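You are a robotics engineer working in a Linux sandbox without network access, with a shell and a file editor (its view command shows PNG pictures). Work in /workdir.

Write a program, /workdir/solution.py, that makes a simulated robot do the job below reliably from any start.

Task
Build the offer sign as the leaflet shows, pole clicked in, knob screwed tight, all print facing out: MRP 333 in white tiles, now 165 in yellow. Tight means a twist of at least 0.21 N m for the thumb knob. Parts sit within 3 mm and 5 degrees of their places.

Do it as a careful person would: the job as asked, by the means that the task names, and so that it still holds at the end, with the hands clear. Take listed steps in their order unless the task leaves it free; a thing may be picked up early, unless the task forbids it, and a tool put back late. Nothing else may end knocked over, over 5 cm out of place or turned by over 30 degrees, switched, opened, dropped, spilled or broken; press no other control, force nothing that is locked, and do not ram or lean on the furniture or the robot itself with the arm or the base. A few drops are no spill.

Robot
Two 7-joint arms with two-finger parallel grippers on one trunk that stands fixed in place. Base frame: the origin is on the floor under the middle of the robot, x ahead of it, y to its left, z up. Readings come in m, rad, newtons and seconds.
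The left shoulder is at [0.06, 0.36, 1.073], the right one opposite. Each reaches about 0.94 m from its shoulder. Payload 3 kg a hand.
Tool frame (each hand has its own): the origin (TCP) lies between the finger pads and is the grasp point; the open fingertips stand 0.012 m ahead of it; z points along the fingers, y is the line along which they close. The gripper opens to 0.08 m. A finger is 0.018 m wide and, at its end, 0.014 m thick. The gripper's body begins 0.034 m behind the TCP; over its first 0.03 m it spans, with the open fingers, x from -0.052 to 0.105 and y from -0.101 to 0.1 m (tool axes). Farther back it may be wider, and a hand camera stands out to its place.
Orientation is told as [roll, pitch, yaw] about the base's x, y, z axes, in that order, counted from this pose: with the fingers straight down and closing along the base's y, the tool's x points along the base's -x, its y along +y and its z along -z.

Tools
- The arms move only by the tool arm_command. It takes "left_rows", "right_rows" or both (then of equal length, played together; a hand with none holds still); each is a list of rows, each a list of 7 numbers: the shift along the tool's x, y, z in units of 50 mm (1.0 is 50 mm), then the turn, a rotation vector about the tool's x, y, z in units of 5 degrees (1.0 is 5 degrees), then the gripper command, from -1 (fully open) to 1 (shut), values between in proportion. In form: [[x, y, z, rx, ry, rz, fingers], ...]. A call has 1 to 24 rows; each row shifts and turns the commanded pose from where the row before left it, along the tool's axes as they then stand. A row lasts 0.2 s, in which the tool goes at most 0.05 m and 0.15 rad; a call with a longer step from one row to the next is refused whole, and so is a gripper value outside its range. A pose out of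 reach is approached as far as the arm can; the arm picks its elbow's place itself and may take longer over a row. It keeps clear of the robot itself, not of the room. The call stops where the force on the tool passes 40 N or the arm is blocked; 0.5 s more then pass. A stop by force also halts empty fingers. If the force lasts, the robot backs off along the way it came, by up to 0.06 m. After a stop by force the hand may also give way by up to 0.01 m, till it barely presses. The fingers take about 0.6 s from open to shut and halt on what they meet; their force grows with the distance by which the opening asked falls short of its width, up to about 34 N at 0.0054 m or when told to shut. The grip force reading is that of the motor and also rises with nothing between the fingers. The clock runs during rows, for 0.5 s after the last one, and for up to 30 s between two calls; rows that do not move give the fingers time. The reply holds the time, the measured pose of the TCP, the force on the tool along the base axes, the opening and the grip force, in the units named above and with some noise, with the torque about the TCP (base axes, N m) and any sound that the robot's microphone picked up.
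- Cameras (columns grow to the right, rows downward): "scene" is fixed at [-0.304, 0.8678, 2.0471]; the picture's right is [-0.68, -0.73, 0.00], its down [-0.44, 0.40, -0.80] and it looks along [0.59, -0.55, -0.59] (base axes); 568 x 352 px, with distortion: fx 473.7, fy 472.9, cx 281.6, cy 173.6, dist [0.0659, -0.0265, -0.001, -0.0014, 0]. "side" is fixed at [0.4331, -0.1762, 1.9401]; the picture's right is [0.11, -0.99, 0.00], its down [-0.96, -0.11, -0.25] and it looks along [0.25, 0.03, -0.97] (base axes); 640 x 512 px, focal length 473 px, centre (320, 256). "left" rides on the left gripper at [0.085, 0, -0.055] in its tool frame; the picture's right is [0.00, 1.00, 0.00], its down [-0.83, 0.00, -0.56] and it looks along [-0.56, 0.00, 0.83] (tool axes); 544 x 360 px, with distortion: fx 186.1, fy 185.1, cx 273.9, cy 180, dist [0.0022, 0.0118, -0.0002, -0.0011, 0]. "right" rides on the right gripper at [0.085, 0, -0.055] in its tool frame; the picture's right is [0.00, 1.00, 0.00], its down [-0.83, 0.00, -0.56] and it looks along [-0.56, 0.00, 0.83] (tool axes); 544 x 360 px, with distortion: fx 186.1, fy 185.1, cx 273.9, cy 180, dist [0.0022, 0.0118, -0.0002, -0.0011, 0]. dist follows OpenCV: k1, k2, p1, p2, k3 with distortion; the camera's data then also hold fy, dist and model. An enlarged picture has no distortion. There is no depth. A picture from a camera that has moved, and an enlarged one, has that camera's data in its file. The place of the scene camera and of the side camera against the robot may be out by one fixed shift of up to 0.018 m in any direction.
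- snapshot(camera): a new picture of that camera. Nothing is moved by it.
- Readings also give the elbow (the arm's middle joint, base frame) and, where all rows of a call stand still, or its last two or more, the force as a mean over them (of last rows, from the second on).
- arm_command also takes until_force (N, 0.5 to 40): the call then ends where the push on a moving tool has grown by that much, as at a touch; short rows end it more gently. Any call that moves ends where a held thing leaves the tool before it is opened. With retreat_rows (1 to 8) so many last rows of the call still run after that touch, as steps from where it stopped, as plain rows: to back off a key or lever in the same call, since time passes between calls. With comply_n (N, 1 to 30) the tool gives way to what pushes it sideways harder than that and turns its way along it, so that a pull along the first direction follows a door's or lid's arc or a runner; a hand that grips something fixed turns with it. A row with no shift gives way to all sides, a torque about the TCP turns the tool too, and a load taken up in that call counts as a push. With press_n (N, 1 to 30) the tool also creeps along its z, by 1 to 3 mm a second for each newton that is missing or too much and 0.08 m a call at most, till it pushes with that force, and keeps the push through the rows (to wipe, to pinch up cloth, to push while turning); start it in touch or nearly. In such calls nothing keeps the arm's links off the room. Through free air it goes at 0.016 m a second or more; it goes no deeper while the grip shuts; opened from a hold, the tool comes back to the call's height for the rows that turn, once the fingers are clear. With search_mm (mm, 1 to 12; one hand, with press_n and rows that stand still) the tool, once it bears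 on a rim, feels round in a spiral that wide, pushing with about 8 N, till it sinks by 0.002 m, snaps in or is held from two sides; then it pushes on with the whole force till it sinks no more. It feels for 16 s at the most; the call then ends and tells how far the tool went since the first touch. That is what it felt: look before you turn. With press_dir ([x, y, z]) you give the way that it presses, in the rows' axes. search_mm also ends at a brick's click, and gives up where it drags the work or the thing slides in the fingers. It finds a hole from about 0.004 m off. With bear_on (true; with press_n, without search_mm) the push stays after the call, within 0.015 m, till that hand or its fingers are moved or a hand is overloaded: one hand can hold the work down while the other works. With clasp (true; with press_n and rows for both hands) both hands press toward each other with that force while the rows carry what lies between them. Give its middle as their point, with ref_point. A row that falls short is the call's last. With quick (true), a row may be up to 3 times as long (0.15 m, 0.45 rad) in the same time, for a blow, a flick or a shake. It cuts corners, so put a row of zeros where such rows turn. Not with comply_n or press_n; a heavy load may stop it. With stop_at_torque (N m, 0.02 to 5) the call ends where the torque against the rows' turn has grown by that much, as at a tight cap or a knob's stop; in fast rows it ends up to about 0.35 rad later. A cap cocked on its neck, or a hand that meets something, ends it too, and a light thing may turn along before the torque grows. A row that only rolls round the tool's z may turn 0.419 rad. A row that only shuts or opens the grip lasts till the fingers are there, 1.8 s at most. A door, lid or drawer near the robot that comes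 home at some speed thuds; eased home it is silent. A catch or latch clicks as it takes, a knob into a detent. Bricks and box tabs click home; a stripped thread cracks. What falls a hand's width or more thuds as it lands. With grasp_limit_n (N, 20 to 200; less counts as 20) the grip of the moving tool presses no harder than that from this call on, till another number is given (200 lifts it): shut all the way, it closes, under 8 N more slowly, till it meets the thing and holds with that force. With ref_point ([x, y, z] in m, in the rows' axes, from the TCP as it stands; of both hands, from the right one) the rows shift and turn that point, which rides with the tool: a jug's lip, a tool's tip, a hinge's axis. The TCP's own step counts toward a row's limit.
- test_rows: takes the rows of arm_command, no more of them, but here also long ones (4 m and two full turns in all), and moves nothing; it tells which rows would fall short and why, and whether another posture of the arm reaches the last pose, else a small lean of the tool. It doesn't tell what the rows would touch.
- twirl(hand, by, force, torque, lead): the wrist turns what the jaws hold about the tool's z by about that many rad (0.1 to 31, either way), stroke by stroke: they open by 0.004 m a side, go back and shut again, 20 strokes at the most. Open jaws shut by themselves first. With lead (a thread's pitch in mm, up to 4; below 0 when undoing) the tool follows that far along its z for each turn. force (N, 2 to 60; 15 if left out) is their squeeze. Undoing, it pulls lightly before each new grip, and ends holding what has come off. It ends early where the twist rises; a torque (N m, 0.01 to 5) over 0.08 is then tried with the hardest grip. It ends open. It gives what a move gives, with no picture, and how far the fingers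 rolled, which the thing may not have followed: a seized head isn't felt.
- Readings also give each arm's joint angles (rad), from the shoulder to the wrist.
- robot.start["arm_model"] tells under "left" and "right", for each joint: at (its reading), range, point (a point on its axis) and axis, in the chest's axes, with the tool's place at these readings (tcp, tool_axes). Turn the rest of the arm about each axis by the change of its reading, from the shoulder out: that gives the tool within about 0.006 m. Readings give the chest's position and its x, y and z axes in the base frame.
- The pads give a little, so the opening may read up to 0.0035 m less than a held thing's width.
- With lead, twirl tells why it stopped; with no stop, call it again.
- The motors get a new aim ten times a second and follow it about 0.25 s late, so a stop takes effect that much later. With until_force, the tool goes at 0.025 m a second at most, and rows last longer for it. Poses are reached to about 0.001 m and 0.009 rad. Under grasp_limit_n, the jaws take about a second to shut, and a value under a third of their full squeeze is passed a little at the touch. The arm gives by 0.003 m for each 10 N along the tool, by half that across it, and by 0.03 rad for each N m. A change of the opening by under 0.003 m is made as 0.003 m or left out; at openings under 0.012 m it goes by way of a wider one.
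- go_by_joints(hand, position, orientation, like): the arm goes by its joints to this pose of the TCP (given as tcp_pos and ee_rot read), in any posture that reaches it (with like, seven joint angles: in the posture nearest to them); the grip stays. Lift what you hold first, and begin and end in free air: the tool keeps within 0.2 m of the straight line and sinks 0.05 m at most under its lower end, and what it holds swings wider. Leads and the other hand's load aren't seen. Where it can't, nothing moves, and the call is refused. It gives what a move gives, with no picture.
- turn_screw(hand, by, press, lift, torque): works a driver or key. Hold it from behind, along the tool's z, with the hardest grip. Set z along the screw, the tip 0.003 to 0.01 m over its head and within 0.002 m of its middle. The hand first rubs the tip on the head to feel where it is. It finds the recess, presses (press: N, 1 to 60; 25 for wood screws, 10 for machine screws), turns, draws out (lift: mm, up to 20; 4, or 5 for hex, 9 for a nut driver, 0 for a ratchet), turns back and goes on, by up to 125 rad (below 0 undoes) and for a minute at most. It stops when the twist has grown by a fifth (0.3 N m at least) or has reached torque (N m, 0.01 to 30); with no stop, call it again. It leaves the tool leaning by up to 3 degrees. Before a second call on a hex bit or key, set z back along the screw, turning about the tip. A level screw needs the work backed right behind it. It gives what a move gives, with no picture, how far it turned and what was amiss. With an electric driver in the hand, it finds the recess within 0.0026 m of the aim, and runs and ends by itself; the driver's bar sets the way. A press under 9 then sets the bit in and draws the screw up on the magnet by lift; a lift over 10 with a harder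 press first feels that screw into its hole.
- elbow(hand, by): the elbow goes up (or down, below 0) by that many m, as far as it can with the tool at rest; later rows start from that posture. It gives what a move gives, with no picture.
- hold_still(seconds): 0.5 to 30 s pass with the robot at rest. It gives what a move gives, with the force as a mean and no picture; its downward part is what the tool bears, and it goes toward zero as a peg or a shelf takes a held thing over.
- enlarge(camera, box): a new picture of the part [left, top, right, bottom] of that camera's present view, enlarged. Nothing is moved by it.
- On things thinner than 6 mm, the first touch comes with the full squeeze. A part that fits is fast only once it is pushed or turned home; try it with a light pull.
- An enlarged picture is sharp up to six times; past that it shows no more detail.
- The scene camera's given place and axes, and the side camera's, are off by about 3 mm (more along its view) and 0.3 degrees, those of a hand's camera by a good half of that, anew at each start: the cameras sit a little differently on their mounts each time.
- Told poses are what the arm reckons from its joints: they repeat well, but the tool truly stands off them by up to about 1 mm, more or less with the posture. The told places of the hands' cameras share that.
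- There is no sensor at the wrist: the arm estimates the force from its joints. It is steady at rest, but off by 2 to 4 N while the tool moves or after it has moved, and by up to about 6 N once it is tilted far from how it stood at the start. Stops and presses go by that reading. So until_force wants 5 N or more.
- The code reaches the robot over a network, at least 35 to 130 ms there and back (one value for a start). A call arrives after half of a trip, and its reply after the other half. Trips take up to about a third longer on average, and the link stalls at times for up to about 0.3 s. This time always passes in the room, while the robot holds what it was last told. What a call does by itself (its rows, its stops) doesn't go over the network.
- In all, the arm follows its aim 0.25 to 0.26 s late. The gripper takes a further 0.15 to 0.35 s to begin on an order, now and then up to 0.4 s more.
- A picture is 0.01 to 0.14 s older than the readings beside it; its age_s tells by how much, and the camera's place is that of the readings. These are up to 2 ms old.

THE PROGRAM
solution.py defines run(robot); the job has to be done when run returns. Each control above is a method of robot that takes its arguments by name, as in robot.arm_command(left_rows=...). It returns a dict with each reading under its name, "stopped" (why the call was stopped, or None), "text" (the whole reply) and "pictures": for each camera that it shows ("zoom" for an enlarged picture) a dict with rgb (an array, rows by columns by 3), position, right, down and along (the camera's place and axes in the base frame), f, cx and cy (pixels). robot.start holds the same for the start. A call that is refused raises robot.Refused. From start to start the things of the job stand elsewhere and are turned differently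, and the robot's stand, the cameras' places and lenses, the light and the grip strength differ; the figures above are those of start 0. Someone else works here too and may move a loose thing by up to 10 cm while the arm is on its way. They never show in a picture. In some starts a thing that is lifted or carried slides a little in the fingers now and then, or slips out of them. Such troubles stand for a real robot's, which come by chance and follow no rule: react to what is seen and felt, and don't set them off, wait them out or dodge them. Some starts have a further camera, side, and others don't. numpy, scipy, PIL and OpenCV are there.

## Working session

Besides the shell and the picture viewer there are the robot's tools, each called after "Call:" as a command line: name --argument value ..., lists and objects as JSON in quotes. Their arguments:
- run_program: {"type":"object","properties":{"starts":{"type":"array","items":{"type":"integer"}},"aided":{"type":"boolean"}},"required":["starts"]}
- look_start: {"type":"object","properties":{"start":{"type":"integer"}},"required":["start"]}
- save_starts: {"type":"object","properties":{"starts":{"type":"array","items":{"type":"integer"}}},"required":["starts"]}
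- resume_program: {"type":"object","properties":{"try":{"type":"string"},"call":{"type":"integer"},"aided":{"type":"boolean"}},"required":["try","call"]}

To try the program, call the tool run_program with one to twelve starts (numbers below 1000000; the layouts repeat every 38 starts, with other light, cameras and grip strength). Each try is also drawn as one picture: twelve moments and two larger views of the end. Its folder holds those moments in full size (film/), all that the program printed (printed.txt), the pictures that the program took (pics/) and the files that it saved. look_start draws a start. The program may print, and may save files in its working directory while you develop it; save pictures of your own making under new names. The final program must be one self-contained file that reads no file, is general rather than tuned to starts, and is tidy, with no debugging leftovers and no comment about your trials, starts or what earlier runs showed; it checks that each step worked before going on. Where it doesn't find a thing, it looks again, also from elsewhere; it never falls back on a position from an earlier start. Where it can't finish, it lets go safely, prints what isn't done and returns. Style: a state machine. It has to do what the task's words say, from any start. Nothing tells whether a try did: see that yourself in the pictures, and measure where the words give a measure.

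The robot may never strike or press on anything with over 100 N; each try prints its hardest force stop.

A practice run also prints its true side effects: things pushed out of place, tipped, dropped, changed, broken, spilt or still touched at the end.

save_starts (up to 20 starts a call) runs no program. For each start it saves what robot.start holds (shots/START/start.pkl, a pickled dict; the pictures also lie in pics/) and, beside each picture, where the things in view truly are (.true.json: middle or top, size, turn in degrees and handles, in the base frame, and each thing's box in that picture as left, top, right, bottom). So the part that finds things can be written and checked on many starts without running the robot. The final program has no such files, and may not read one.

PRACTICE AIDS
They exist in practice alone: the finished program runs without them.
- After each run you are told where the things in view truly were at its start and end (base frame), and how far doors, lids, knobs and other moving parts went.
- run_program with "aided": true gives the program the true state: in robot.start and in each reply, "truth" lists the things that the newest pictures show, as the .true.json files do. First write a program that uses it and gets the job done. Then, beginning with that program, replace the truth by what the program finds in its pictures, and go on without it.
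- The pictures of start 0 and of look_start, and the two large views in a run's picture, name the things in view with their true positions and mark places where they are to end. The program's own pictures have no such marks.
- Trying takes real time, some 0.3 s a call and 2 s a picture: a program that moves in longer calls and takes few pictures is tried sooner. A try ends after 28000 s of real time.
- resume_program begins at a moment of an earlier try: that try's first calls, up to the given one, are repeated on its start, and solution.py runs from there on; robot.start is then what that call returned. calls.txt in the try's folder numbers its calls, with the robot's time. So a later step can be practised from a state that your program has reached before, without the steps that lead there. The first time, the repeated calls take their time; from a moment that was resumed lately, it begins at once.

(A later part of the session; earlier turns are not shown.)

```bash
cd /workdir && cat src/45_digits.py src/50_arm.py
```

```text
# ---------------------------------------------------------------------------
# The digits on the tiles.
# ---------------------------------------------------------------------------

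DIGITS = "1235678"
GLYPHS = np.array([list(word) for word in """
    ########## ...####... ..######.. #########. ...#####.. ########## ..######..
    ########## .########. .########. #########. .########. ########## .########.
    ########## .########. ########## #########. .########. ########## .###..###.
    ...####### ####..#### .##...#### ###....... ###....##. ......#### ####..####
    ...####### ......#### ......#### ###....... ###....... .....####. .###..###.
    ...####### ......###. .....####. ########.. ###.####.. .....####. .########.
    ...####### .....####. ....####.. #########. #########. ....####.. .########.
    ...####### .....###.. ....#####. ####..#### ########## ....####.. .########.
    ...####### ....###... ......#### ......#### ####...### ...####... ####..####
    ...####### ...####... ......#### ......#### ####...### ...####... ###....###
    ...####### .#####.... ####..#### ####..#### ####..#### ..####.... ####..####
    ...####### #########. ########## #########. .######### ..####.... ##########
    ...####### ########## .########. .########. .########. .#####.... .########.
    ...####### ########## ..######.. ..#####... ...####... .####..... ..#####...
""".split()]).reshape(14, len(DIGITS), 10).transpose(1, 0, 2) == "#"


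def read_digit(shape, pose, view):
    """The digit on the front of a tile, or None."""
    right, _, top = shape.corners.max(axis=0) / MM
    x, z = np.meshgrid(np.arange(2.5 - right, right - 2.5, 0.4), np.arange(top - 1.5, SLOT_DEPTH + 1.5, -0.4))
    pixels = view.project(carry(pose, np.stack([x, np.full_like(x, -2), z], axis=-1) * MM))[0]
    if not view.inside(pixels, 0).all():
        return None
    face = cv2.GaussianBlur(view.sample(view.rgb[..., 1].astype(np.float32), pixels), (0, 0), 1.0)
    face /= cv2.morphologyEx(face, cv2.MORPH_CLOSE, np.ones((35, 35))) + 1
    dark = np.percentile(face, 5)
    count, labels, boxes, _ = cv2.connectedComponentsWithStats((face < (dark + 1) / 2).astype(np.uint8))
    if count < 2 or dark > 0.7:
        return None
    largest = 1 + np.argmax(boxes[1:, cv2.CC_STAT_AREA])
    left, upper, width, height = boxes[largest, :4]
    ink = (labels == largest)[upper:upper + height, left:left + width].astype(np.float32)
    ink = cv2.resize(ink, (10, 14), interpolation=cv2.INTER_AREA)
    misfits = np.abs(GLYPHS - ink).mean(axis=(1, 2))
    return DIGITS[np.argmin(misfits)] if misfits.min() < 0.2 and height > 0.6 * len(face) else None


# ---------------------------------------------------------------------------
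# The arms: reach, motion, grip and the hands' cameras.
# ---------------------------------------------------------------------------

class Setback(Exception):
    """A step did not go as it should."""


class NoWay(Setback):
    """An arm cannot get to where it is wanted."""


DOWN = np.diag([-1.0, 1.0, -1.0, 1.0])
FULL_OPENING = 0.08
STIFFNESS = 2000.0
SIGHT = 20 * DEG
WRIST_LENGTH, WRIST_OFFSET, UPPER_ARM, FOREARM, ELBOW_CRANK = 0.207, 0.088, 0.3266, 0.3928, 0.215
TWIST_MIDDLE, TWIST_RANGE = 45 * DEG, 155 * DEG


def camera_pose(picture):
    pose = shift(*picture["position"])
    pose[:3, :3] = Rotation.from_matrix(np.c_[picture["right"], picture["down"], picture["along"]]).as_matrix()
    return pose


def swing_of(pose):
    """Rotation vector that swings the fingers from straight down to where they point."""
    return unit(np.cross(-EZ, pose[:3, 2])) * math.acos(min(1.0, max(-1.0, -pose[2, 2])))


class Arm:
    def __init__(self, robot, side):
        start = robot.start
        self.robot, self.side = robot, side
        self.handedness = 1 if side == "left" else -1
        self.shoulder = np.array(start["chest position"]) + np.array(start["arm_model"][side]["point"][0])
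        self.heard_snap, self.grip, self.failures = False, None, []
        self.read(start)
        self.aim, self.opening, self.easy_posture = self.pose, FULL_OPENING, self.joints
        picture = start["pictures"][side]
        self.told_mount = self.mount = invert(self.pose) @ camera_pose(picture)
        self.focal, self.centre = picture["f"], np.array([picture["cx"], picture["cy"]])
        self.picture_size = np.array(picture["rgb"].shape[1::-1])
        self.white = (1.0, 1.0, 1.0)
        self.rest = shift(0.38, self.handedness * 0.5, 1.16) @ DOWN

    def read(self, reply):
        side = self.side
        self.pose = shift(*reply[side + "_tcp_pos"]) @ DOWN
        self.pose[:3, :3] = Rotation.from_euler("xyz", reply[side + "_ee_rot"]).as_matrix() @ DOWN[:3, :3]
        self.gap, self.force = reply[side + "_finger_gap"], np.array(reply[side + "_wrist_force"])
        self.joints = list(reply[side + "_joint angles"])
        self.heard_snap |= any(line.startswith("heard") and ("snap" in line or "click" in line)
                               for line in reply.get("text", "").splitlines())
        return reply

    def call(self, control, **arguments):
        try:
            return getattr(self.robot, control)(**arguments)
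        except self.robot.Refused as refusal:
            raise Setback(f"{control} was refused: {refusal}") from None

    # Reach.  The first four also take stacks of poses.

    def wrist(self, pose):
        """The wrist's two joints: the one on the tool's axis, and the one that the forearm holds."""
        axis = pose[..., :3, 2]
        roll = pose[..., :3, 3] - WRIST_LENGTH * axis
        out = roll - self.shoulder
        return roll, roll - WRIST_OFFSET * unit(out - axis * np.sum(out * axis, axis=-1, keepdims=True))

    def spare_reach(self, pose):
        return UPPER_ARM + FOREARM - np.linalg.norm(self.wrist(pose)[1] - self.shoulder, axis=-1)

    def bearing(self, pose):
        out = pose[..., :3, 3] - WRIST_LENGTH * pose[..., :3, 2] - self.shoulder
        return np.arctan2(out[..., 1], out[..., 0])

    def twist(self, pose):
        """How far the last joint stands from the middle of its range."""
        yaw = np.arctan2(-pose[..., 1, 0] - pose[..., 0, 1], pose[..., 1, 1] - pose[..., 0, 0])
        return wrapped(yaw - self.bearing(pose) + self.handedness * TWIST_MIDDLE)

    def reaches(self, pose, spare=0.012):
        return self.spare_reach(pose) > spare and abs(self.twist(pose)) < TWIST_RANGE

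    def within_reach(self, pose, spare=0.02):
        """The pose, drawn level toward the shoulder as far as need be."""
        inward = unit((self.shoulder - pose[:3, 3]) * (1, 1, 0))
        for _ in range(6):
            pose = nudged(pose, inward * max(spare - self.spare_reach(pose), 0))
        return pose

    def forearm(self, pose):
        """Centres of balls that cover the wrist and the forearm, which bulges to the left."""
        roll, bend = self.wrist(pose)
        for _ in range(2):
            span = min(float(np.linalg.norm(bend - self.shoulder)), UPPER_ARM + FOREARM - 1e-4)
            out = unit(bend - self.shoulder)
            along = (UPPER_ARM ** 2 - FOREARM ** 2 + span ** 2) / (2 * span)
            elbow = self.shoulder + out * along + unit(EZ - out * out[2]) * math.sqrt(max(UPPER_ARM ** 2 - along ** 2, 0))
            ahead = unit(bend - elbow)
            ahead = unit(ahead - ELBOW_CRANK * unit(EZ - ahead * ahead[2]))
            left = unit(np.cross(ahead, pose[:3, 2]))
            left *= math.copysign(1, left @ np.cross(EZ, ahead))
            bend = roll - WRIST_OFFSET * np.cross(pose[:3, 2], left)
        balls = np.array([(0, 0), (0, 0.07), (0.09, 0.06), (0.16, 0.04), (0.23, 0), (0.3, 0)])
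        return np.vstack([roll, bend + balls @ (-ahead, left)])

    # Motion

    def turning(self, start, end):
        """A bound on the angle that the tool turns through on its way."""
        yaws = [self.twist(pose) + self.bearing(pose) for pose in (start, end)]
        swing = float(np.linalg.norm(swing_of(end) - swing_of(start)))
        return swing + abs(yaws[1] - yaws[0]) + 0.3 * abs(self.bearing(end) - self.bearing(start))

    def length(self, start, end):
        """A bound on how far a point of the hand goes on its way."""
        return distance(start, end) + 0.13 * self.turning(start, end)

    def path(self, start, end, shares):
        """Poses on the straight way; the tool turns the way round that its last joint allows."""
        swings, twists = (swing_of(start), swing_of(end)), (self.twist(start), self.twist(end))
        poses = []
        for share in shares:
            pose = shift(*start[:3, 3] + (end[:3, 3] - start[:3, 3]) * share)
            pose = pose @ turn(swings[0] + (swings[1] - swings[0]) * share)
            twist = twists[0] + (twists[1] - twists[0]) * share
            poses.append(pose @ turn(EZ, twist - self.twist(pose @ DOWN)) @ DOWN)
        return poses

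    def follow(self, poses, **options):
        """Runs through the poses, one in each row, and gives the last reply."""
        grip = 1 - 2 * self.opening / FULL_OPENING
        for first in range(0, len(poses), 24):
            batch = poses[first:first + 24]
            steps = [invert(start) @ end for start, end in zip([self.aim, *batch], batch)]
            rows = [[*step[:3, 3] / 0.05, *rotation_between(np.eye(4), step) / (5 * DEG), grip] for step in steps]
            reply = self.read(self.call("arm_command", **{self.side + "_rows": np.array(rows).tolist()}, **options))
            self.aim = batch[-1]
            halted = reply["stopped"] or not near(self.pose, self.aim, 8 * MM, 1.3 * DEG)
            if halted or not near(self.pose, self.aim, 2 * MM, DEG):
                self.aim = self.pose
            if halted:
                break
        return reply

    def move(self, goal, stride):
        """Goes by a straight line, easing in and out."""
        rows = max(distance(self.aim, goal) / stride, self.turning(self.aim, goal) / 0.125)
        speeds = np.ones(math.ceil(rows + 1e-9))
        if rows > 1.5 and stride > 0.01:
            speeds = np.r_[0.5, np.ones(math.ceil(rows - 1)), 0.5]
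        return self.follow(self.path(self.aim, goal, np.cumsum(speeds) / speeds.sum()))

    def go(self, *goals, stride=0.04):
        """A move through free air, from goal to goal; it has to arrive."""
        for goal in goals:
            slack = 1 if goal is goals[-1] else 2.5
            for _ in range(3):
                stopped = self.move(goal, stride)["stopped"]
                if stopped:
                    raise Setback(f"the {self.side} arm was stopped: {stopped}")
                if near(self.pose, goal, slack * 4 * MM, slack * 2.5 * DEG):
                    break
            else:
                raise NoWay(f"the {self.side} arm fell short")

    def contorted(self):
        return max(abs(angle) for angle in self.joints[:6:2]) > 1.9

    def unwind(self):
        """From near its rest, goes there by its joints and takes up its usual posture."""
        self.read(self.call("go_by_joints", hand=self.side, position=self.rest[:3, 3].tolist(),
                            orientation=[0.0, 0.0, 0.0], like=self.easy_posture))
        self.aim = self.pose

    def creep(self, move, force=None, stride=0.004, **options):
        """Shifts the tool slowly.  With a force it stops at a touch; gives whether it did."""
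        rows = math.ceil(np.linalg.norm(move) / stride + 1e-9)
        poses = [nudged(self.aim, np.array(move) * (row + 1) / rows) for row in range(rows)]
        return bool(self.follow(poses, **({"until_force": force} if force else {}), **options)["stopped"])

    def settle(self, goal, point=(0, 0, 0), within=0.35 * MM):
        """Trims the pose until the point, given in tool axes, is where the goal puts it."""
        for _ in range(5):
            rotation = rotation_between(self.pose, goal)
            askew = np.linalg.norm(rotation) > 0.6 * DEG
            if not askew and np.linalg.norm(carry(goal, point) - carry(self.pose, point)) < within:
                break
            rotation = rotation * askew
            miss = carry(goal, point) - carry(nudged(self.pose, rotation=rotation), point)
            self.go(nudged(self.aim, miss, rotation), stride=0.008)

    def press(self, force, **options):
        """Presses straight down with so many newtons and keeps the push."""
        self.follow([self.aim] * 10, press_n=force, press_dir=(self.pose[:3, :3].T @ -EZ).tolist(), **options)

    def ease(self):
        """Takes back the push that the tool bears down with."""
        for _ in range(3):
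            if self.force[2] < 5:
                break
            self.follow([raised(self.aim, self.force[2] / STIFFNESS)])
        self.aim = self.pose

    def rise(self, height=0.028):
        self.go(self.within_reach(raised(self.aim, height), 0.003), stride=0.012)

    def set_opening(self, opening):
        if opening != self.opening:
            self.opening = opening
            self.follow([self.aim])

    def holds(self):
        """Whether the fingers stand as far apart as their grip wants."""
        return abs(self.gap - self.grip.width) < min(2.5 * MM, self.grip.width / 2)

    def twirl(self, angle, squeeze, torque):
        """Screws in what is between the fingers and ends open.  Gives whether the torque was reached."""
        reply = self.read(self.call("twirl", hand=self.side, by=angle, force=squeeze, torque=torque, lead=THREAD_PITCH))
        self.aim, self.opening = self.pose, self.gap
        return "rose to the torque" in (reply["stopped"] or "")

    # Camera

    def camera(self, pose=None):
        return (self.pose if pose is None else pose) @ self.mount

    def picture(self, left, top, right, bottom):
        """An enlarged View of a part of the camera's picture."""
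        box = [int(round(value)) for value in (left, top, right, bottom)]
        picture = self.call("enlarge", camera=self.side, box=box)["pictures"]["zoom"]
        self.pose = camera_pose(picture) @ invert(self.told_mount)
        blockers = [(finger_shape(round(self.gap / MM)), self.pose)]
        return View(picture["rgb"], self.camera(), picture["f"], (picture["cx"], picture["cy"]), blockers, self.white)

    def viewpoint(self, target, span, slant, yaw):
        """The pose from which the camera, slanted from the upright, has the target so far ahead."""
        pose = turn(EZ, yaw) @ turn(EY, SIGHT - slant) @ DOWN
        return nudged(pose, target - carry(pose, self.mount[:3, 3] + span * np.array([-math.sin(SIGHT), 0, math.cos(SIGHT)])))

    def faces(self, points):
        """Whether most of the points lie within the camera's picture."""
        local = carry(invert(self.camera()), points)
        return np.mean((self.focal * abs(local[:, :2]) < local[:, 2:] * self.picture_size / 2).all(axis=1)) > 0.7

    def look_at(self, points, margin=6 * MM, most=6.0):
        """The closest View that shows the points."""
        local = carry(invert(self.camera()), points)
        depth = np.maximum(local[:, 2:], 0.02)
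        pixels, margin = self.centre + self.focal * local[:, :2] / depth, self.focal * margin / depth
        low = np.clip((pixels - margin).min(axis=0), 0, self.picture_size)
        high = np.clip((pixels + margin).max(axis=0), 0, self.picture_size)
        half = self.picture_size / 2 * max(((high - low) / self.picture_size).max(), 1 / most)
        middle = np.clip((low + high) / 2, half, self.picture_size - half)
        return self.picture(*(middle - half), *(middle + half))

    def calibrate(self):
        """Finds how the camera truly sits on the hand, and its white, from the look of the fingers."""
        marks = finger_marks(self.gap)
        views = [self.look_at(carry(self.pose, half), 9 * MM) for half in np.split(marks.points, 2)]
        for view in views:
            view.blockers = []
        camera = views[0].camera
        match = fit(marks, self.pose, views, freedoms(camera, (3, 3, 5), (0.3, 0.3, 0.3)), pivot=camera[:3, 3], tries=20)
        if match.score < 0.6:
            return False
        self.mount = invert(match.pose) @ camera
        backs = [[(8.8 * MM, side * (self.gap / 2 + 12 * MM), z * MM) for z in range(-3, 7)] for side in (-1, 1)]
        white = np.median([view.sample(view.rgb, view.project(carry(match.pose, back))[0])
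                           for view, back in zip(views, backs)], axis=(0, 1))
        self.white = np.maximum(white, 40) / 190
        return True
```

```bash
cd /workdir && cat src/60_world.py src/65_grips.py
```

```text
# ---------------------------------------------------------------------------
# The world as it is believed to be, and free ways through it.
# ---------------------------------------------------------------------------

SAFE_GAP, ARM_GAP, FOREARM_RADIUS = 14 * MM, 45 * MM, 0.06


class Thing:
    """Something that stands on its own, sits in a seat of another thing, or is held by an arm."""

    def __init__(self, name, shape):
        self.name, self.shape = name, shape
        self.base = self.seat = self.offset = self.digit = None
        self.sure = self.fast = self.fallen = False
        self.misses, self.sightings = 0, []

    @property
    def root(self):
        return self.base.root if isinstance(self.base, Thing) else self

    @property
    def known(self):
        return self.root.offset is not None

    @property
    def pose(self):
        return self.offset if self.base is None else self.base.pose @ self.offset

    @pose.setter
    def pose(self, pose):
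        self.offset = pose if self.base is None else invert(self.base.pose) @ pose

    @property
    def body(self):
        return self.shape, self.pose

    @property
    def corners(self):
        return carry(self.pose, self.shape.corners)

    @property
    def middle(self):
        return carry(self.pose, self.shape.middle)

    @property
    def lift(self):
        """How far it has to be drawn straight up to come free."""
        return (self.seat.entry if self.seat else SLOT_DEPTH * MM if self.shape in CARDS else 8 * MM) + 5 * MM

    def edges_near(self, point, reach):
        """A few points of those edges that are within reach of the point."""
        points = carry(self.pose, self.shape.points)
        return points[thinned(np.flatnonzero(np.linalg.norm(points - point, axis=1) < reach), 30)]

    def attach(self, base, offset, seat=None):
        self.base, self.offset, self.seat = base, offset, seat
        self.sure, self.fast = True, False

    def lose(self):
        """Keeps the pose only as a hint of where to look."""
        self.attach(None, self.pose)
        self.sure, self.fallen = False, True


class Seat:
    """A place on a base for a part of one shape, whose tip enters it so many mm above its end."""

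    def __init__(self, base, shape, offset, entry, tip=(0, 0, 0)):
        self.base, self.shape, self.entry, self.tip = base, shape, entry * MM, np.array(tip) * MM
        self.offsets = [offset @ spin for spin in spins_of(shape)]

    @property
    def mouth(self):
        return carry(self.base.pose, carry(self.offsets[0], self.tip) + self.entry * EZ)

    def goal(self, offset):
        """Where the part is to end; a tilt of the base counts only for the place of the mouth."""
        return righted(self.base.pose, self.mouth) @ offset

    def nearest(self, offset):
        return min(self.offsets, key=lambda each: angle_between(each, offset))

    def misfit(self, offset):
        """How far a part with this offset stands beside its seat, above it, and tilted or turned in it."""
        error = invert(self.nearest(offset)) @ offset
        move = carry(error, self.shape.middle) - self.shape.middle
        angle = tilt_of(error) if self.shape is KNOB else angle_between(np.eye(4), error)
        return math.hypot(*move[:2]), move[2], angle


class World:
    def __init__(self, arms):
        self.arms = arms
        self.station, self.rack = Thing("station", STATION), Thing("tile rack", RACK)
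        self.holder, self.foot = Thing("parts holder", HOLDER), Thing("foot", FOOT)
        self.pole, self.frame, self.knob = Thing("pole", POLE), Thing("frame", FRAME), Thing("knob", KNOB)
        self.plate, self.disc = Thing("name plate", PLATE), Thing("disc", DISC)
        self.tiles = [Thing("white tile", WHITE_TILE) for _ in RACK_WHITE]
        self.tiles += [Thing("yellow tile", YELLOW_TILE) for _ in RACK_YELLOW]
        self.things = [self.station, self.rack, self.holder, self.foot, self.pole, self.frame, self.knob,
                       self.plate, self.disc, *self.tiles]
        stored = [(tile, self.rack, place) for tile, place in zip(self.tiles, RACK_WHITE + RACK_YELLOW)]
        stored += [(self.plate, self.holder, HOLDER_PLATE), (self.disc, self.holder, HOLDER_DISC),
                   (self.pole, self.holder, HOLDER_POLE)]
        for part, base, place in stored:
            part.attach(base, at(place), Seat(base, part.shape, at(place), SOCKET_DEPTH if part is self.pole else SLOT_DEPTH))

    def bare_place(self, shape, pose):
        """A place on the table, as a seat."""
        return Seat(self.station, shape, invert(self.station.pose) @ pose, 0.0)

    def clear_for(self, part, pose, *but):
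        """Whether a part at this pose would stand clear of the other things."""
        return clearance([(part.shape, pose)], self.bodies(part, *but), 5 * MM) == 5 * MM

    def set_in(self, part, seat, offset):
        if seat.base is self.station:
            part.attach(None, seat.goal(offset))
            part.fallen = True
        else:
            part.attach(seat.base, seat.offsets[0] if part is self.pole else offset, seat)

    def true_up(self):
        """Takes each part to sit true in its seat.  The foot follows what was last seen of the frame on it."""
        if self.frame.root is self.foot:
            place = carry(self.frame.pose, np.array(KNOB_ON_FRAME) * MM)
            self.foot.pose = standing((*place[:2], self.foot.pose[2, 3]), heading_of(self.frame.pose))
        for thing in self.things:
            if thing.seat:
                thing.offset = thing.seat.nearest(thing.offset)

    @contextmanager
    def supposing(self):
        """Undoes, on leaving, all that was changed in the world."""
        saved = [dict(vars(thing)) for thing in self.things]
        try:
            yield
        finally:
            for thing, state in zip(self.things, saved):
                vars(thing).update(state)

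    def occupant(self, seat):
        return next((thing for thing in self.things if thing.seat is seat), None)

    def load_of(self, arm):
        return next((thing for thing in self.things if thing.base is arm), None)

    def other(self, arm):
        return next(other for other in self.arms if other is not arm)

    def family(self, root):
        return [thing for thing in self.things if thing.root is root]

    def whole(self, root):
        """The shape of a thing together with all that sits in it."""
        shape = Shape()
        for thing in self.family(root):
            pose, link = np.eye(4), thing
            while link is not root:
                pose, link = link.offset @ pose, link.base
            shape.add(thing.shape, pose)
        return shape

    def bodies(self, *but):
        return [thing.body for thing in self.things if thing.known and thing not in but]

    def table_spots(self, rights, backs):
        """Points of the table top, given in m to the right of and behind the middle of the station."""
        return carry(self.station.pose, [(right, back, 0.0) for right, back in product(rights, backs)])

    def arm_bodies(self, arm, pose, opening, *but):
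        load = self.load_of(arm)
        bodies = [(finger_shape(round(opening / MM)), pose), (HAND, pose)]
        return bodies + ([(load.shape, pose @ load.offset)] if load and load not in but else [])

    def lowest(self, arm, pose):
        return min(carry(place, shape.corners)[:, 2].min() for shape, place in self.arm_bodies(arm, pose, arm.gap))

    def room(self, arm, pose, opening, *but):
        """The least clearance of the arm and its load at a pose, up to the safe gap."""
        obstacles = self.bodies(self.load_of(arm), *but)
        forearm = arm.forearm(pose)
        least = min([shape.nearest(place, forearm, SAFE_GAP + FOREARM_RADIUS) - FOREARM_RADIUS
                     for shape, place in obstacles], default=SAFE_GAP)
        return clearance(self.arm_bodies(arm, pose, opening, *but), obstacles, least)

    def leeway(self, arm, pose, opening):
        """Like room, but the other arm counts too, and has to be given a wider berth."""
        other = self.other(arm)
        hands = self.arm_bodies(arm, pose, opening), self.arm_bodies(other, other.pose, other.gap)
        forearms = arm.forearm(pose), other.forearm(other.pose)
        apart = min(ARM_GAP, np.linalg.norm(forearms[0][:, None] - forearms[1], axis=2).min() - 2 * FOREARM_RADIUS)
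        for hand, forearm in zip(hands, forearms[::-1]):
            for shape, place in hand:
                apart = shape.nearest(place, forearm, apart + FOREARM_RADIUS) - FOREARM_RADIUS
        return min(self.room(arm, pose, opening), clearance(*hands, apart) + SAFE_GAP - ARM_GAP)

    def hazard(self, arm, way):
        """How much harm it would do if the load fell on this way: more from higher up, and near the table's edge."""
        load, back = self.load_of(arm), invert(self.station.pose)
        middles = np.array([carry(back @ pose @ load.offset, load.shape.middle) for pose in way])
        risks = middles[:, 2] + 4 * np.maximum(TABLE_FRONT * MM + 0.07 - middles[:, 1], 0)
        return (risks[1:] + risks[:-1]) @ [arm.length(*leg) + 0.02 for leg in zip(way, way[1:])]

    def route(self, arm, goal):
        """The poses by which the arm gets to the goal without touching anything.  A load is kept low."""
        start, opening, known = arm.aim, max(arm.opening, arm.gap), {}
        ends = [(pose, self.leeway(arm, pose, opening) - 2 * MM) for pose in (start, goal)]
        least_spare = min(0.006, arm.spare_reach(start), arm.spare_reach(goal)) - MM

        def free(pose):
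            need = min(SAFE_GAP - 2 * MM, *(room + 0.2 * distance(pose, end) for end, room in ends))
            return self.leeway(arm, pose, opening) >= need

        def passable(first, second):
            key = first.tobytes() + second.tobytes()
            if key not in known:
                count = math.ceil(arm.length(first, second) / 0.016 + 1e-9)
                poses = arm.path(first, second, (np.arange(count) + 1) / count)
                known[key] = all(arm.spare_reach(pose) > least_spare for pose in poses) and all(
                    free(pose) for offset in (2, 0, 1, 3) for pose in poses[offset::4])
            return known[key]

        ways = [[start, *vias, goal] for vias in detours(arm, start, goal)]
        if self.load_of(arm):
            ways = sorted(ways + [[start, *vias, goal] for vias in low_detours(arm, start, goal)], key=partial(self.hazard, arm))
        for way in ways:
            legs = list(zip(way, way[1:]))
            if all(passable(*leg) for leg in (legs[0], *legs[:0:-1])):
                return way[1:]
        raise NoWay(f"the {arm.side} arm has no free way")


def detours(arm, start, goal):
    """Ways from start to goal, the plainest first."""
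    yield []
    top = max(start[2, 3], goal[2, 3])
    for back, rise in product((0.0, 0.07, 0.15), (0.0, 0.04, 0.08, 0.13, 0.19)):
        ends = [arm.within_reach(nudged(pose, (-back, 0, top + rise - pose[2, 3]))) for pose in (start, goal)]
        yield [via for via, end in zip(ends, (start, goal)) if distance(via, end) > 4 * MM]
        if rise and arm.length(*ends) > 0.15:
            halfway = arm.path(*ends, [0.5])[0]
            yield [ends[0], arm.within_reach(nudged(halfway, (-0.12, 0, 0.03))), ends[1]]
    chance = np.random.default_rng(0)
    for _ in range(60):
        yield [arm.within_reach(nudged(pose, chance.uniform((-0.16, -0.1, 0), (0.02, 0.1, 0.2))))
               for pose in (start, goal)]


def low_detours(arm, start, goal):
    """Ways that rise only a little at the start, and come up to the goal from before or beside it."""
    aside = math.copysign(1, start[1, 3] - goal[1, 3])
    firsts = [(0, 0, rise) for rise in (0.02, 0.04, 0.07, 0.1, 0.14)]
    lasts = [(-back, aside * side, rise) for back, side in ((0, 0), (0.04, 0), (0.03, 0.08), (0, 0.15)) for rise in (0, 0.03)]
    firsts, lasts = ([[]] + [[arm.within_reach(nudged(pose, move), 0.008)] for move in moves if any(move)]
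                     for pose, moves in ((start, firsts), (goal, lasts)))
    return [first + last for first, last in product(firsts, lasts)]


# ---------------------------------------------------------------------------
# Grips: the usual ones, and makeshifts for parts that have fallen.
# ---------------------------------------------------------------------------

RELEASE, MAKESHIFT = 9 * MM, 2.5
KNOB_GRASP, KNOB_LOOSE = 21.0, 6.0
ALL_ROUND = range(-180, 180, 15)

# pose: the tool in the part's axes.  short: how far above the end of a slot the part has to be let go.
# feel: how far past the pose the fingertips feel for what the part lies on.
Grip = namedtuple("Grip", "pose width opening cost short feel")


def grip(point, spin, lean, width, opening, cost=0.0, back=0.0, roll=0.0, short=0.0, feel=0.0):
    """With no spin or roll the fingers close along the part's x, and the camera and the lean are to its front."""
    pose = at(point) @ turn(EY, roll * DEG) @ turn(EZ, spin * DEG) @ turn(EX, lean * DEG)
    pose = pose @ turn(EZ, math.pi / 2) @ DOWN @ at((0, 0, -back))
    return Grip(pose, width * MM, opening * MM, cost, short * MM, feel * MM)


def tip_depth(lean):
    """How many mm the fingertips reach below the TCP when the fingers lean by so many degrees."""
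    sine, cosine = abs(math.sin(lean * DEG)), math.cos(lean * DEG)
    return max(5.5 * sine + 12 * cosine, 8.9 * sine + 9.3 * cosine)


def edge_grips(width, height, opening):
    """A tile in a row is held by the upper ends of its sides, so that the fingers clear its neighbours."""
    return [grip((0, 2.5 - 12 * math.sin(lean * DEG), height - 8 + tip_depth(lean)), 0, lean, width - 1, opening,
                 (abs(lean - 28) - lean) / 100, short=9) for lean in (28, 21, 35, 42, 49)]


def face_grips(point, cost=0.0, back=0.0, leans=range(-45, 46, 9), short=0.0):
    """A card is pinched by its faces, with the TCP drawn back from the point along the fingers."""
    return [grip(point, spin, way * lean, 3.5, 16, cost, back, short=short)
            for spin, way in ((90, 1), (270, -1)) for lean in leans]


def knob_grips():
    """Round its head: from above, from the side of the boss, or with the very tips of the fingers."""
    above = [((0, 0, KNOB_GRASP), lean, 0, 0.0) for lean in (0, 10, 20, 27, 34, 40)]
    aside = [((0, 0, 17), lean, 2.5, 0.2) for lean in (40, 50)]
    below = [((0, 0, 11), lean, 2.5, 0.2) for lean in (130, 140)]
    tips = [((0, 0, 17), lean, 8, 0.8) for lean in (30, 35, 40, 45, 52, 59)]
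    return [grip(point, 0, side * lean, 27.2, 46, cost, back)
            for point, lean, back, cost in above + aside + below + tips for side in {1, -1}]


def tip_grips(x, z, roll, width, thickness=3.8, cost=0.0):
    """A part that lies flat is taken across its width with the fingertips."""
    grips = []
    for face, tilt, (spin, way) in product((1, -1), (0, 20, -20, 31, -31, 38, -38, 46, -46), ((0, 1), (180, -1))):
        point = (x, face * (thickness / 2 - 1.6 - tip_depth(tilt)), z)
        grips.append(grip(point, spin, way * face * (90 - tilt), width - 1, min(width + 9, 79.5), MAKESHIFT + cost,
                          roll=roll, short=9 * (thickness < 5), feel=3))
    return grips


def card_makeshifts(width, height):
    """Across a card that lies flat, and by the faces at any corner or side of one that stands or leans."""
    grips = []
    for span, length, roll in ((width, height, 0), (height, width, 90)):
        for inset, cost in ((length / 2, 0.0), (11, 0.1), (1.5, 0.5)) if span < 72 else ():
            for along in {length / 2 - inset, inset - length / 2}:
                grips += tip_grips(*((along, height / 2) if roll else (0, height / 2 + along)), roll, span, cost=cost)
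    for x, z in set(product((-1, 0, 1), repeat=2)) - {(0, 0)}:
        leans = [lean for lean in ALL_ROUND if abs(wrapped(lean * DEG - math.atan2(x, z))) < 62 * DEG]
        grips += face_grips((x * (width / 2 - 3), 0, height / 2 + z * (height / 2 - 3)), MAKESHIFT, leans=leans, short=9)
    return grips


GRIPS = {
    FOOT: [grip((0, 0, 40), spin, lean, 25.5, 50) for spin in (0, 90, 270) for lean in range(-30, 31, 10)],
    POLE: [grip((0, 0, 158), 0, lean, 16, 40) for lean in range(-40, 41, 10)],
    FRAME: [grip((0, 0, 110), 180, lean, 23.7, 46) for lean in (-17, -9, 0, 10, 20)]
           + [grip((0, 0, 110), 0, lean, 23.7, 46, 0.6) for lean in (17, 9, 0, -10, -20)]
           + [grip((0, -6.8, 112), spin, lean, 37.3, 56, 0.8) for spin in (90, 270) for lean in range(-27, 28, 9)],
    KNOB: knob_grips(),
    YELLOW_TILE: edge_grips(40, 61, 42.7) + face_grips((0, 0, 58), 0.5),
    WHITE_TILE: edge_grips(30, 43, 38) + face_grips((0, 0, 42), 0.5),
    PLATE: [each for x in (0, 12, -12, 25, -25, -38) for each in face_grips((x, 0, 42), abs(x) / 100)],
    DISC: face_grips((0, 0, 55), back=16),
}
MAKESHIFTS = {
    POLE: [each for z, cost in ((125, 0.0), (158, 0.1), (85, 0.1), (50, 0.3)) for each in tip_grips(0, z, 0, 17, 16, cost)],
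    FRAME: [grip(point, spin, lean, width, width + 18, MAKESHIFT + cost) for spin in (0, 180) for lean in ALL_ROUND
            for point, width, cost in (((0, 0, 110), 23.7, 0.0), ((0, 3, 85), 23.7, 0.0), ((-105.5, -63, 26), 2.9, 1.0),
                                       ((-105.5, -4, 40), 2.9, 1.0), ((105.5, -4, 40), 2.9, 1.0))],
    KNOB: [grip((0, 0, 17), 0, lean, 27.2, 42, MAKESHIFT, back) for lean in ALL_ROUND for back in (1, 8)],
    YELLOW_TILE: card_makeshifts(40, 61),
    WHITE_TILE: card_makeshifts(30, 43),
    PLATE: card_makeshifts(110, 45),
    DISC: [each for roll in (0, 22, -22, 44, -44) for each in tip_grips(0, 55, roll, 72, cost=abs(roll) / 100)]
          + face_grips((0, 0, 55), MAKESHIFT, 27, range(-135, 136, 15), 9) + face_grips((0, 0, 4), MAKESHIFT, 0, range(120, 241, 15)),
}
```

```bash
cd /workdir && cat src/67_plans.py
```

```text
# ---------------------------------------------------------------------------
# Plans: which arm moves a part with which grip, and where it stops on the way.
# ---------------------------------------------------------------------------

MOST_LEAN, MOST_CHECKS = 61 * DEG, 2500

# offset: the part's end pose in the axes of the seat's base.
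Move = namedtuple("Move", "cost arm part grip seat offset")


def strain(arm, poses, rise, least_spare=10 * MM, most_cant=0.12):
    """How hard it is for the arm to stand at each pose and to rise from it; infinite where it cannot."""
    lean, cant, twist = np.arccos(np.clip(-poses[..., 2, 2], -1, 1)), abs(poses[..., 2, 1]), abs(arm.twist(poses))
    spare = np.minimum(arm.spare_reach(poses), arm.spare_reach(shift(z=rise) @ poses))
    cost = 12 * np.maximum(0.04 - spare, 0) + np.maximum(twist - TWIST_RANGE + 0.3, 0) + 0.02 * twist + 0.3 * lean + cant
    for failed in arm.failures:
        there = np.linalg.norm(poses[..., :3, 3] - failed[:3, 3], axis=-1) < 0.02
        cost = cost + 0.6 * (there & (np.sum(poses[..., :3, :3] * failed[:3, :3], axis=(-1, -2)) > 1 + 2 * math.cos(8 * DEG)))
    return np.where((lean < MOST_LEAN) & (cant < most_cant) & (spare > least_spare) & (twist < TWIST_RANGE), cost, np.inf)


def clear_of_table(world, poses):
    """A quick test for many poses: whether the hand stays above the table or in front of it."""
    local = invert(world.station.pose) @ poses
    back, height = (local[..., axis, :3] @ HAND.corners.T + local[..., axis, 3:] for axis in (1, 2))
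    return ((height > 0) | (back < TABLE_FRONT * MM)).all(axis=-1)


def roomy(world, arm, pose, opening, *but):
    """Whether the hand has room at this pose, and on its way there from above."""
    return all(world.room(arm, drawn_back(pose, length), opening, *but) > 0.4 * MM for length in (0, 0.012, 0.025))


class Relay:
    """The ways to bring a part into one of the goals, at once or from stop to stop.

    Its tables hold the cost of taking the part and of putting it down, by place, arm, grip and spin.
    Place 0 is where the part is.  Whether the hand has room is checked only along the cheapest way."""

    def __init__(self, world, part, stops, goals, grips):
        self.world, self.part, self.seats = world, part, [None, *stops, *goals]
        self.ends = np.array([seat in goals for seat in self.seats])
        holder = part.base if part.base in world.arms else None
        self.grips = [holder.grip._replace(pose=invert(part.offset), cost=0.0), *grips] if holder else grips
        self.spins = np.array(spins_of(part.shape))
        self.places = np.array([part.pose, *(seat.goal(seat.offsets[0]) for seat in self.seats[1:])])
        self.tools = self.places[:, None, None] @ self.spins @ np.array([each.pose for each in self.grips])[:, None]
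        put = np.stack([strain(arm, self.tools, goals[0].entry + 0.012) for arm in world.arms], axis=1)
        take = put.copy()
        take[0] = [strain(arm, self.tools[0], part.lift, 4 * MM, 0.6) for arm in world.arms]
        take += 1 + np.array([each.cost for each in self.grips])[:, None]
        put[0] = take[self.ends] = np.inf
        for place, tools in enumerate(self.tools):
            sunk = ~clear_of_table(world, tools)
            take[place][:, sunk] = put[place][:, sunk] = np.inf
        self.tables, self.checked = {"take": take, "put": put}, set()
        if holder:
            in_hand = (0, world.arms.index(holder), 0, 0)
            take[0], take[in_hand] = np.inf, 0.0
            self.checked.add(("take", in_hand))

    def cheapest(self):
        """The cost of the cheapest way, and its entries in the tables."""
        take, put = self.tables["take"], self.tables["put"]
        takes, puts = take.min(axis=3), put.min(axis=3)
        ahead, before = np.where(self.ends, 0.0, np.inf), None
        while not np.array_equal(ahead, before):
            onward = puts + ahead[:, None, None]
            totals = takes + onward.min(axis=0)
            ahead, before = np.minimum(ahead, totals.min(axis=(1, 2))), ahead
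        place, entries = 0, []
        while 0 < ahead[place] < np.inf:
            hand = np.unravel_index(totals[place].argmin(), totals[place].shape)
            entries.append(("take", (place, *hand, take[place][hand].argmin())))
            place = onward[(slice(None), *hand)].argmin()
            entries.append(("put", (place, *hand, put[place][hand].argmin())))
        return ahead[0], entries

    def has_room(self, kind, index):
        place, arm, number, spin = index
        each = self.grips[number]
        short = min(each.short, self.seats[place].entry) if kind == "put" else 0.0
        tool = drawn_back(raised(self.tools[place, number, spin], short), each.feel / 2 * (place == 0))
        with self.world.supposing():
            self.part.attach(None, raised(self.places[place], short))
            return roomy(self.world, self.world.arms[arm], tool, each.opening if kind == "take" else each.width + RELEASE)

    def first_move(self):
        for _ in range(MOST_CHECKS):
            cost, entries = self.cheapest()
            if not entries:
                break
            unchecked = [entry for entry in (entries[0], *entries[:0:-1]) if entry not in self.checked]
            if not unchecked:
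                (_, arm, number, taken), (place, _, _, put) = entries[0][1], entries[1][1]
                each, seat = self.grips[number], self.seats[place]
                return Move(cost, self.world.arms[arm], self.part, each._replace(pose=self.spins[taken] @ each.pose),
                            seat, seat.offsets[0] @ self.spins[put] @ invert(self.spins[taken]))
            kind, index = unchecked[0]
            self.checked.add((kind, index))
            if not self.has_room(kind, index):
                self.tables[kind][index] = np.inf
        return None


def store_stops(world, part):
    """The free places in the holders in which a part can wait to be taken anew."""
    shape, stands = part.shape, [((0, 0, 0), 0)]
    base, places = {WHITE_TILE: (world.rack, RACK_WHITE + RACK_YELLOW), YELLOW_TILE: (world.rack, RACK_YELLOW),
                    PLATE: (world.holder, [HOLDER_PLATE]), DISC: (world.holder, [HOLDER_DISC, HOLDER_PLATE]),
                    POLE: (world.holder, [HOLDER_POLE])}.get(shape, (None, []))
    if shape is PLATE:
        stands += [((55, 0, 22.5), 90), ((-55, 0, 22.5), -90)]
    seats = [Seat(base, shape, at(place) @ turn(EZ, spin) @ turn(EY, roll * DEG) @ invert(at(tip)),
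                  SOCKET_DEPTH if shape is POLE else SLOT_DEPTH, tip)
             for place, (tip, roll), spin in product(places, stands, (0, math.pi) if shape in CARDS else (0,))]
    return [seat for seat in seats if world.clear_for(part, seat.goal(seat.offsets[0]), base)]


def table_stops(world, part):
    """Ways to lay a part down on the freest spots of the table: one for each arm, and one for both."""
    others = world.bodies(part, world.station)
    spots = world.table_spots(np.arange(-0.3, 0.9, 0.04), (-0.055, -0.015, 0.025))
    gaps = np.array([clearance([(KNOB, shift(*spot))], others, part.shape.size + 0.05) for spot in spots])
    spans = [np.linalg.norm(spots - arm.shoulder, axis=1) for arm in world.arms]
    chosen = {np.argmax(gaps - 0.25 * span) for span in (*spans, np.maximum(*spans) * 2)}
    poses = [shift(*spots[index]) @ rest for index in chosen for rest in ways_to_rest(part.shape)]
    return [world.bare_place(part.shape, pose) for pose in poses if world.clear_for(part, raised(pose, 6 * MM))]


def next_move(world, parts, seat, makeshift=True):
    """The move that brings one of the parts into the seat, or to a stop on the way there, or None."""
    usual = GRIPS[seat.shape]
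    stages = [(usual, []), (usual, [table_stops if seat.shape is KNOB else store_stops])]
    if makeshift:
        stages.append((usual + MAKESHIFTS[seat.shape], [store_stops, table_stops]))
    for grips, kinds in stages:
        moves = [Relay(world, part, [stop for kind in kinds for stop in kind(world, part)], [seat], grips).first_move()
                 for part in parts]
        if any(moves):
            return min(filter(None, moves), key=lambda move: move.cost)
    return None


def clearing_move(world, parts, seat):
    """A move that lays the disc or the plate aside, if it keeps the hands from the parts; or None."""
    for card in (world.disc, world.plate):
        if card.base is world.holder and card not in parts:
            with world.supposing():
                card.attach(None, None)
                in_the_way = next_move(world, parts, seat)
            stops = table_stops(world, card)
            if in_the_way and stops:
                return Relay(world, card, [], stops, MAKESHIFTS[card.shape]).first_move()
    return None


def twirl_stand(arms, knob):
    """The arm that best turns a knob whose seat is at this pose, and its upright pose for that."""
    pose = shift(*knob[:3, 3]) @ at((0, 0, KNOB_LOOSE + KNOB_GRASP)) @ DOWN
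    arm = max(arms, key=lambda arm: arm.spare_reach(pose))
    return arm, nudged(pose, rotation=-arm.twist(pose) * EZ)


def pressing_stand(world, card):
    """An arm, and its pose with the shut fingertips on the top of a card."""
    top, stands = carry(card.pose, (0, 0, card.shape.corners[:, 2].max())), []
    for arm, each in product(world.arms, GRIPS[card.shape]):
        pose = card.pose @ each.pose
        tips = carry(pose, finger_shape(0).corners)
        pose = nudged(pose, top - tips[tips[:, 2] < tips[:, 2].min() + 0.3 * MM].mean(axis=0))
        stands.append((strain(arm, pose, 0.02, 4 * MM) + distance(arm.pose, pose) + angle_between(arm.pose, pose), arm, pose))
    for cost, arm, pose in sorted(stands, key=lambda stand: stand[0]):
        if cost < math.inf and roomy(world, arm, pose, 0.0, card):
            return arm, pose
    raise NoWay(f"no hand can press the {card.name} home")


def foot_pulls(world):
    """The free level shifts of the foot after which a hand can turn the knob, the best first."""
    foot, pulls = world.foot, []
    others = world.bodies(world.station, *world.family(foot))
    for pull in product(np.arange(0, -0.13, -0.008), (0, 0.02, -0.02), [0.0]):
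        way = [(FOOT, nudged(foot.pose, np.array(pull) * share)) for share in (0.25, 0.5, 0.75, 1)]
        end, length = way[-1][1], float(np.linalg.norm(pull))
        overhang = max(TABLE_FRONT * MM - carry(invert(world.station.pose) @ end, FOOT.corners)[:, 1].min(), 0)
        if not length or overhang < 0.02 and clearance(way, others, 0.01) > 0.007:
            knob = end @ at(POLE_IN_FOOT) @ at(FRAME_ON_POLE) @ at(KNOB_ON_FRAME)
            bother = 13 * length + 0.2 * bool(length) + 4 * abs(pull[1]) + 30 * overhang
            pulls.append((float(strain(*twirl_stand(world.arms, knob), 0.006)) + bother, pull))
    return [np.array(pull) for cost, pull in sorted(pulls) if cost < math.inf]
```

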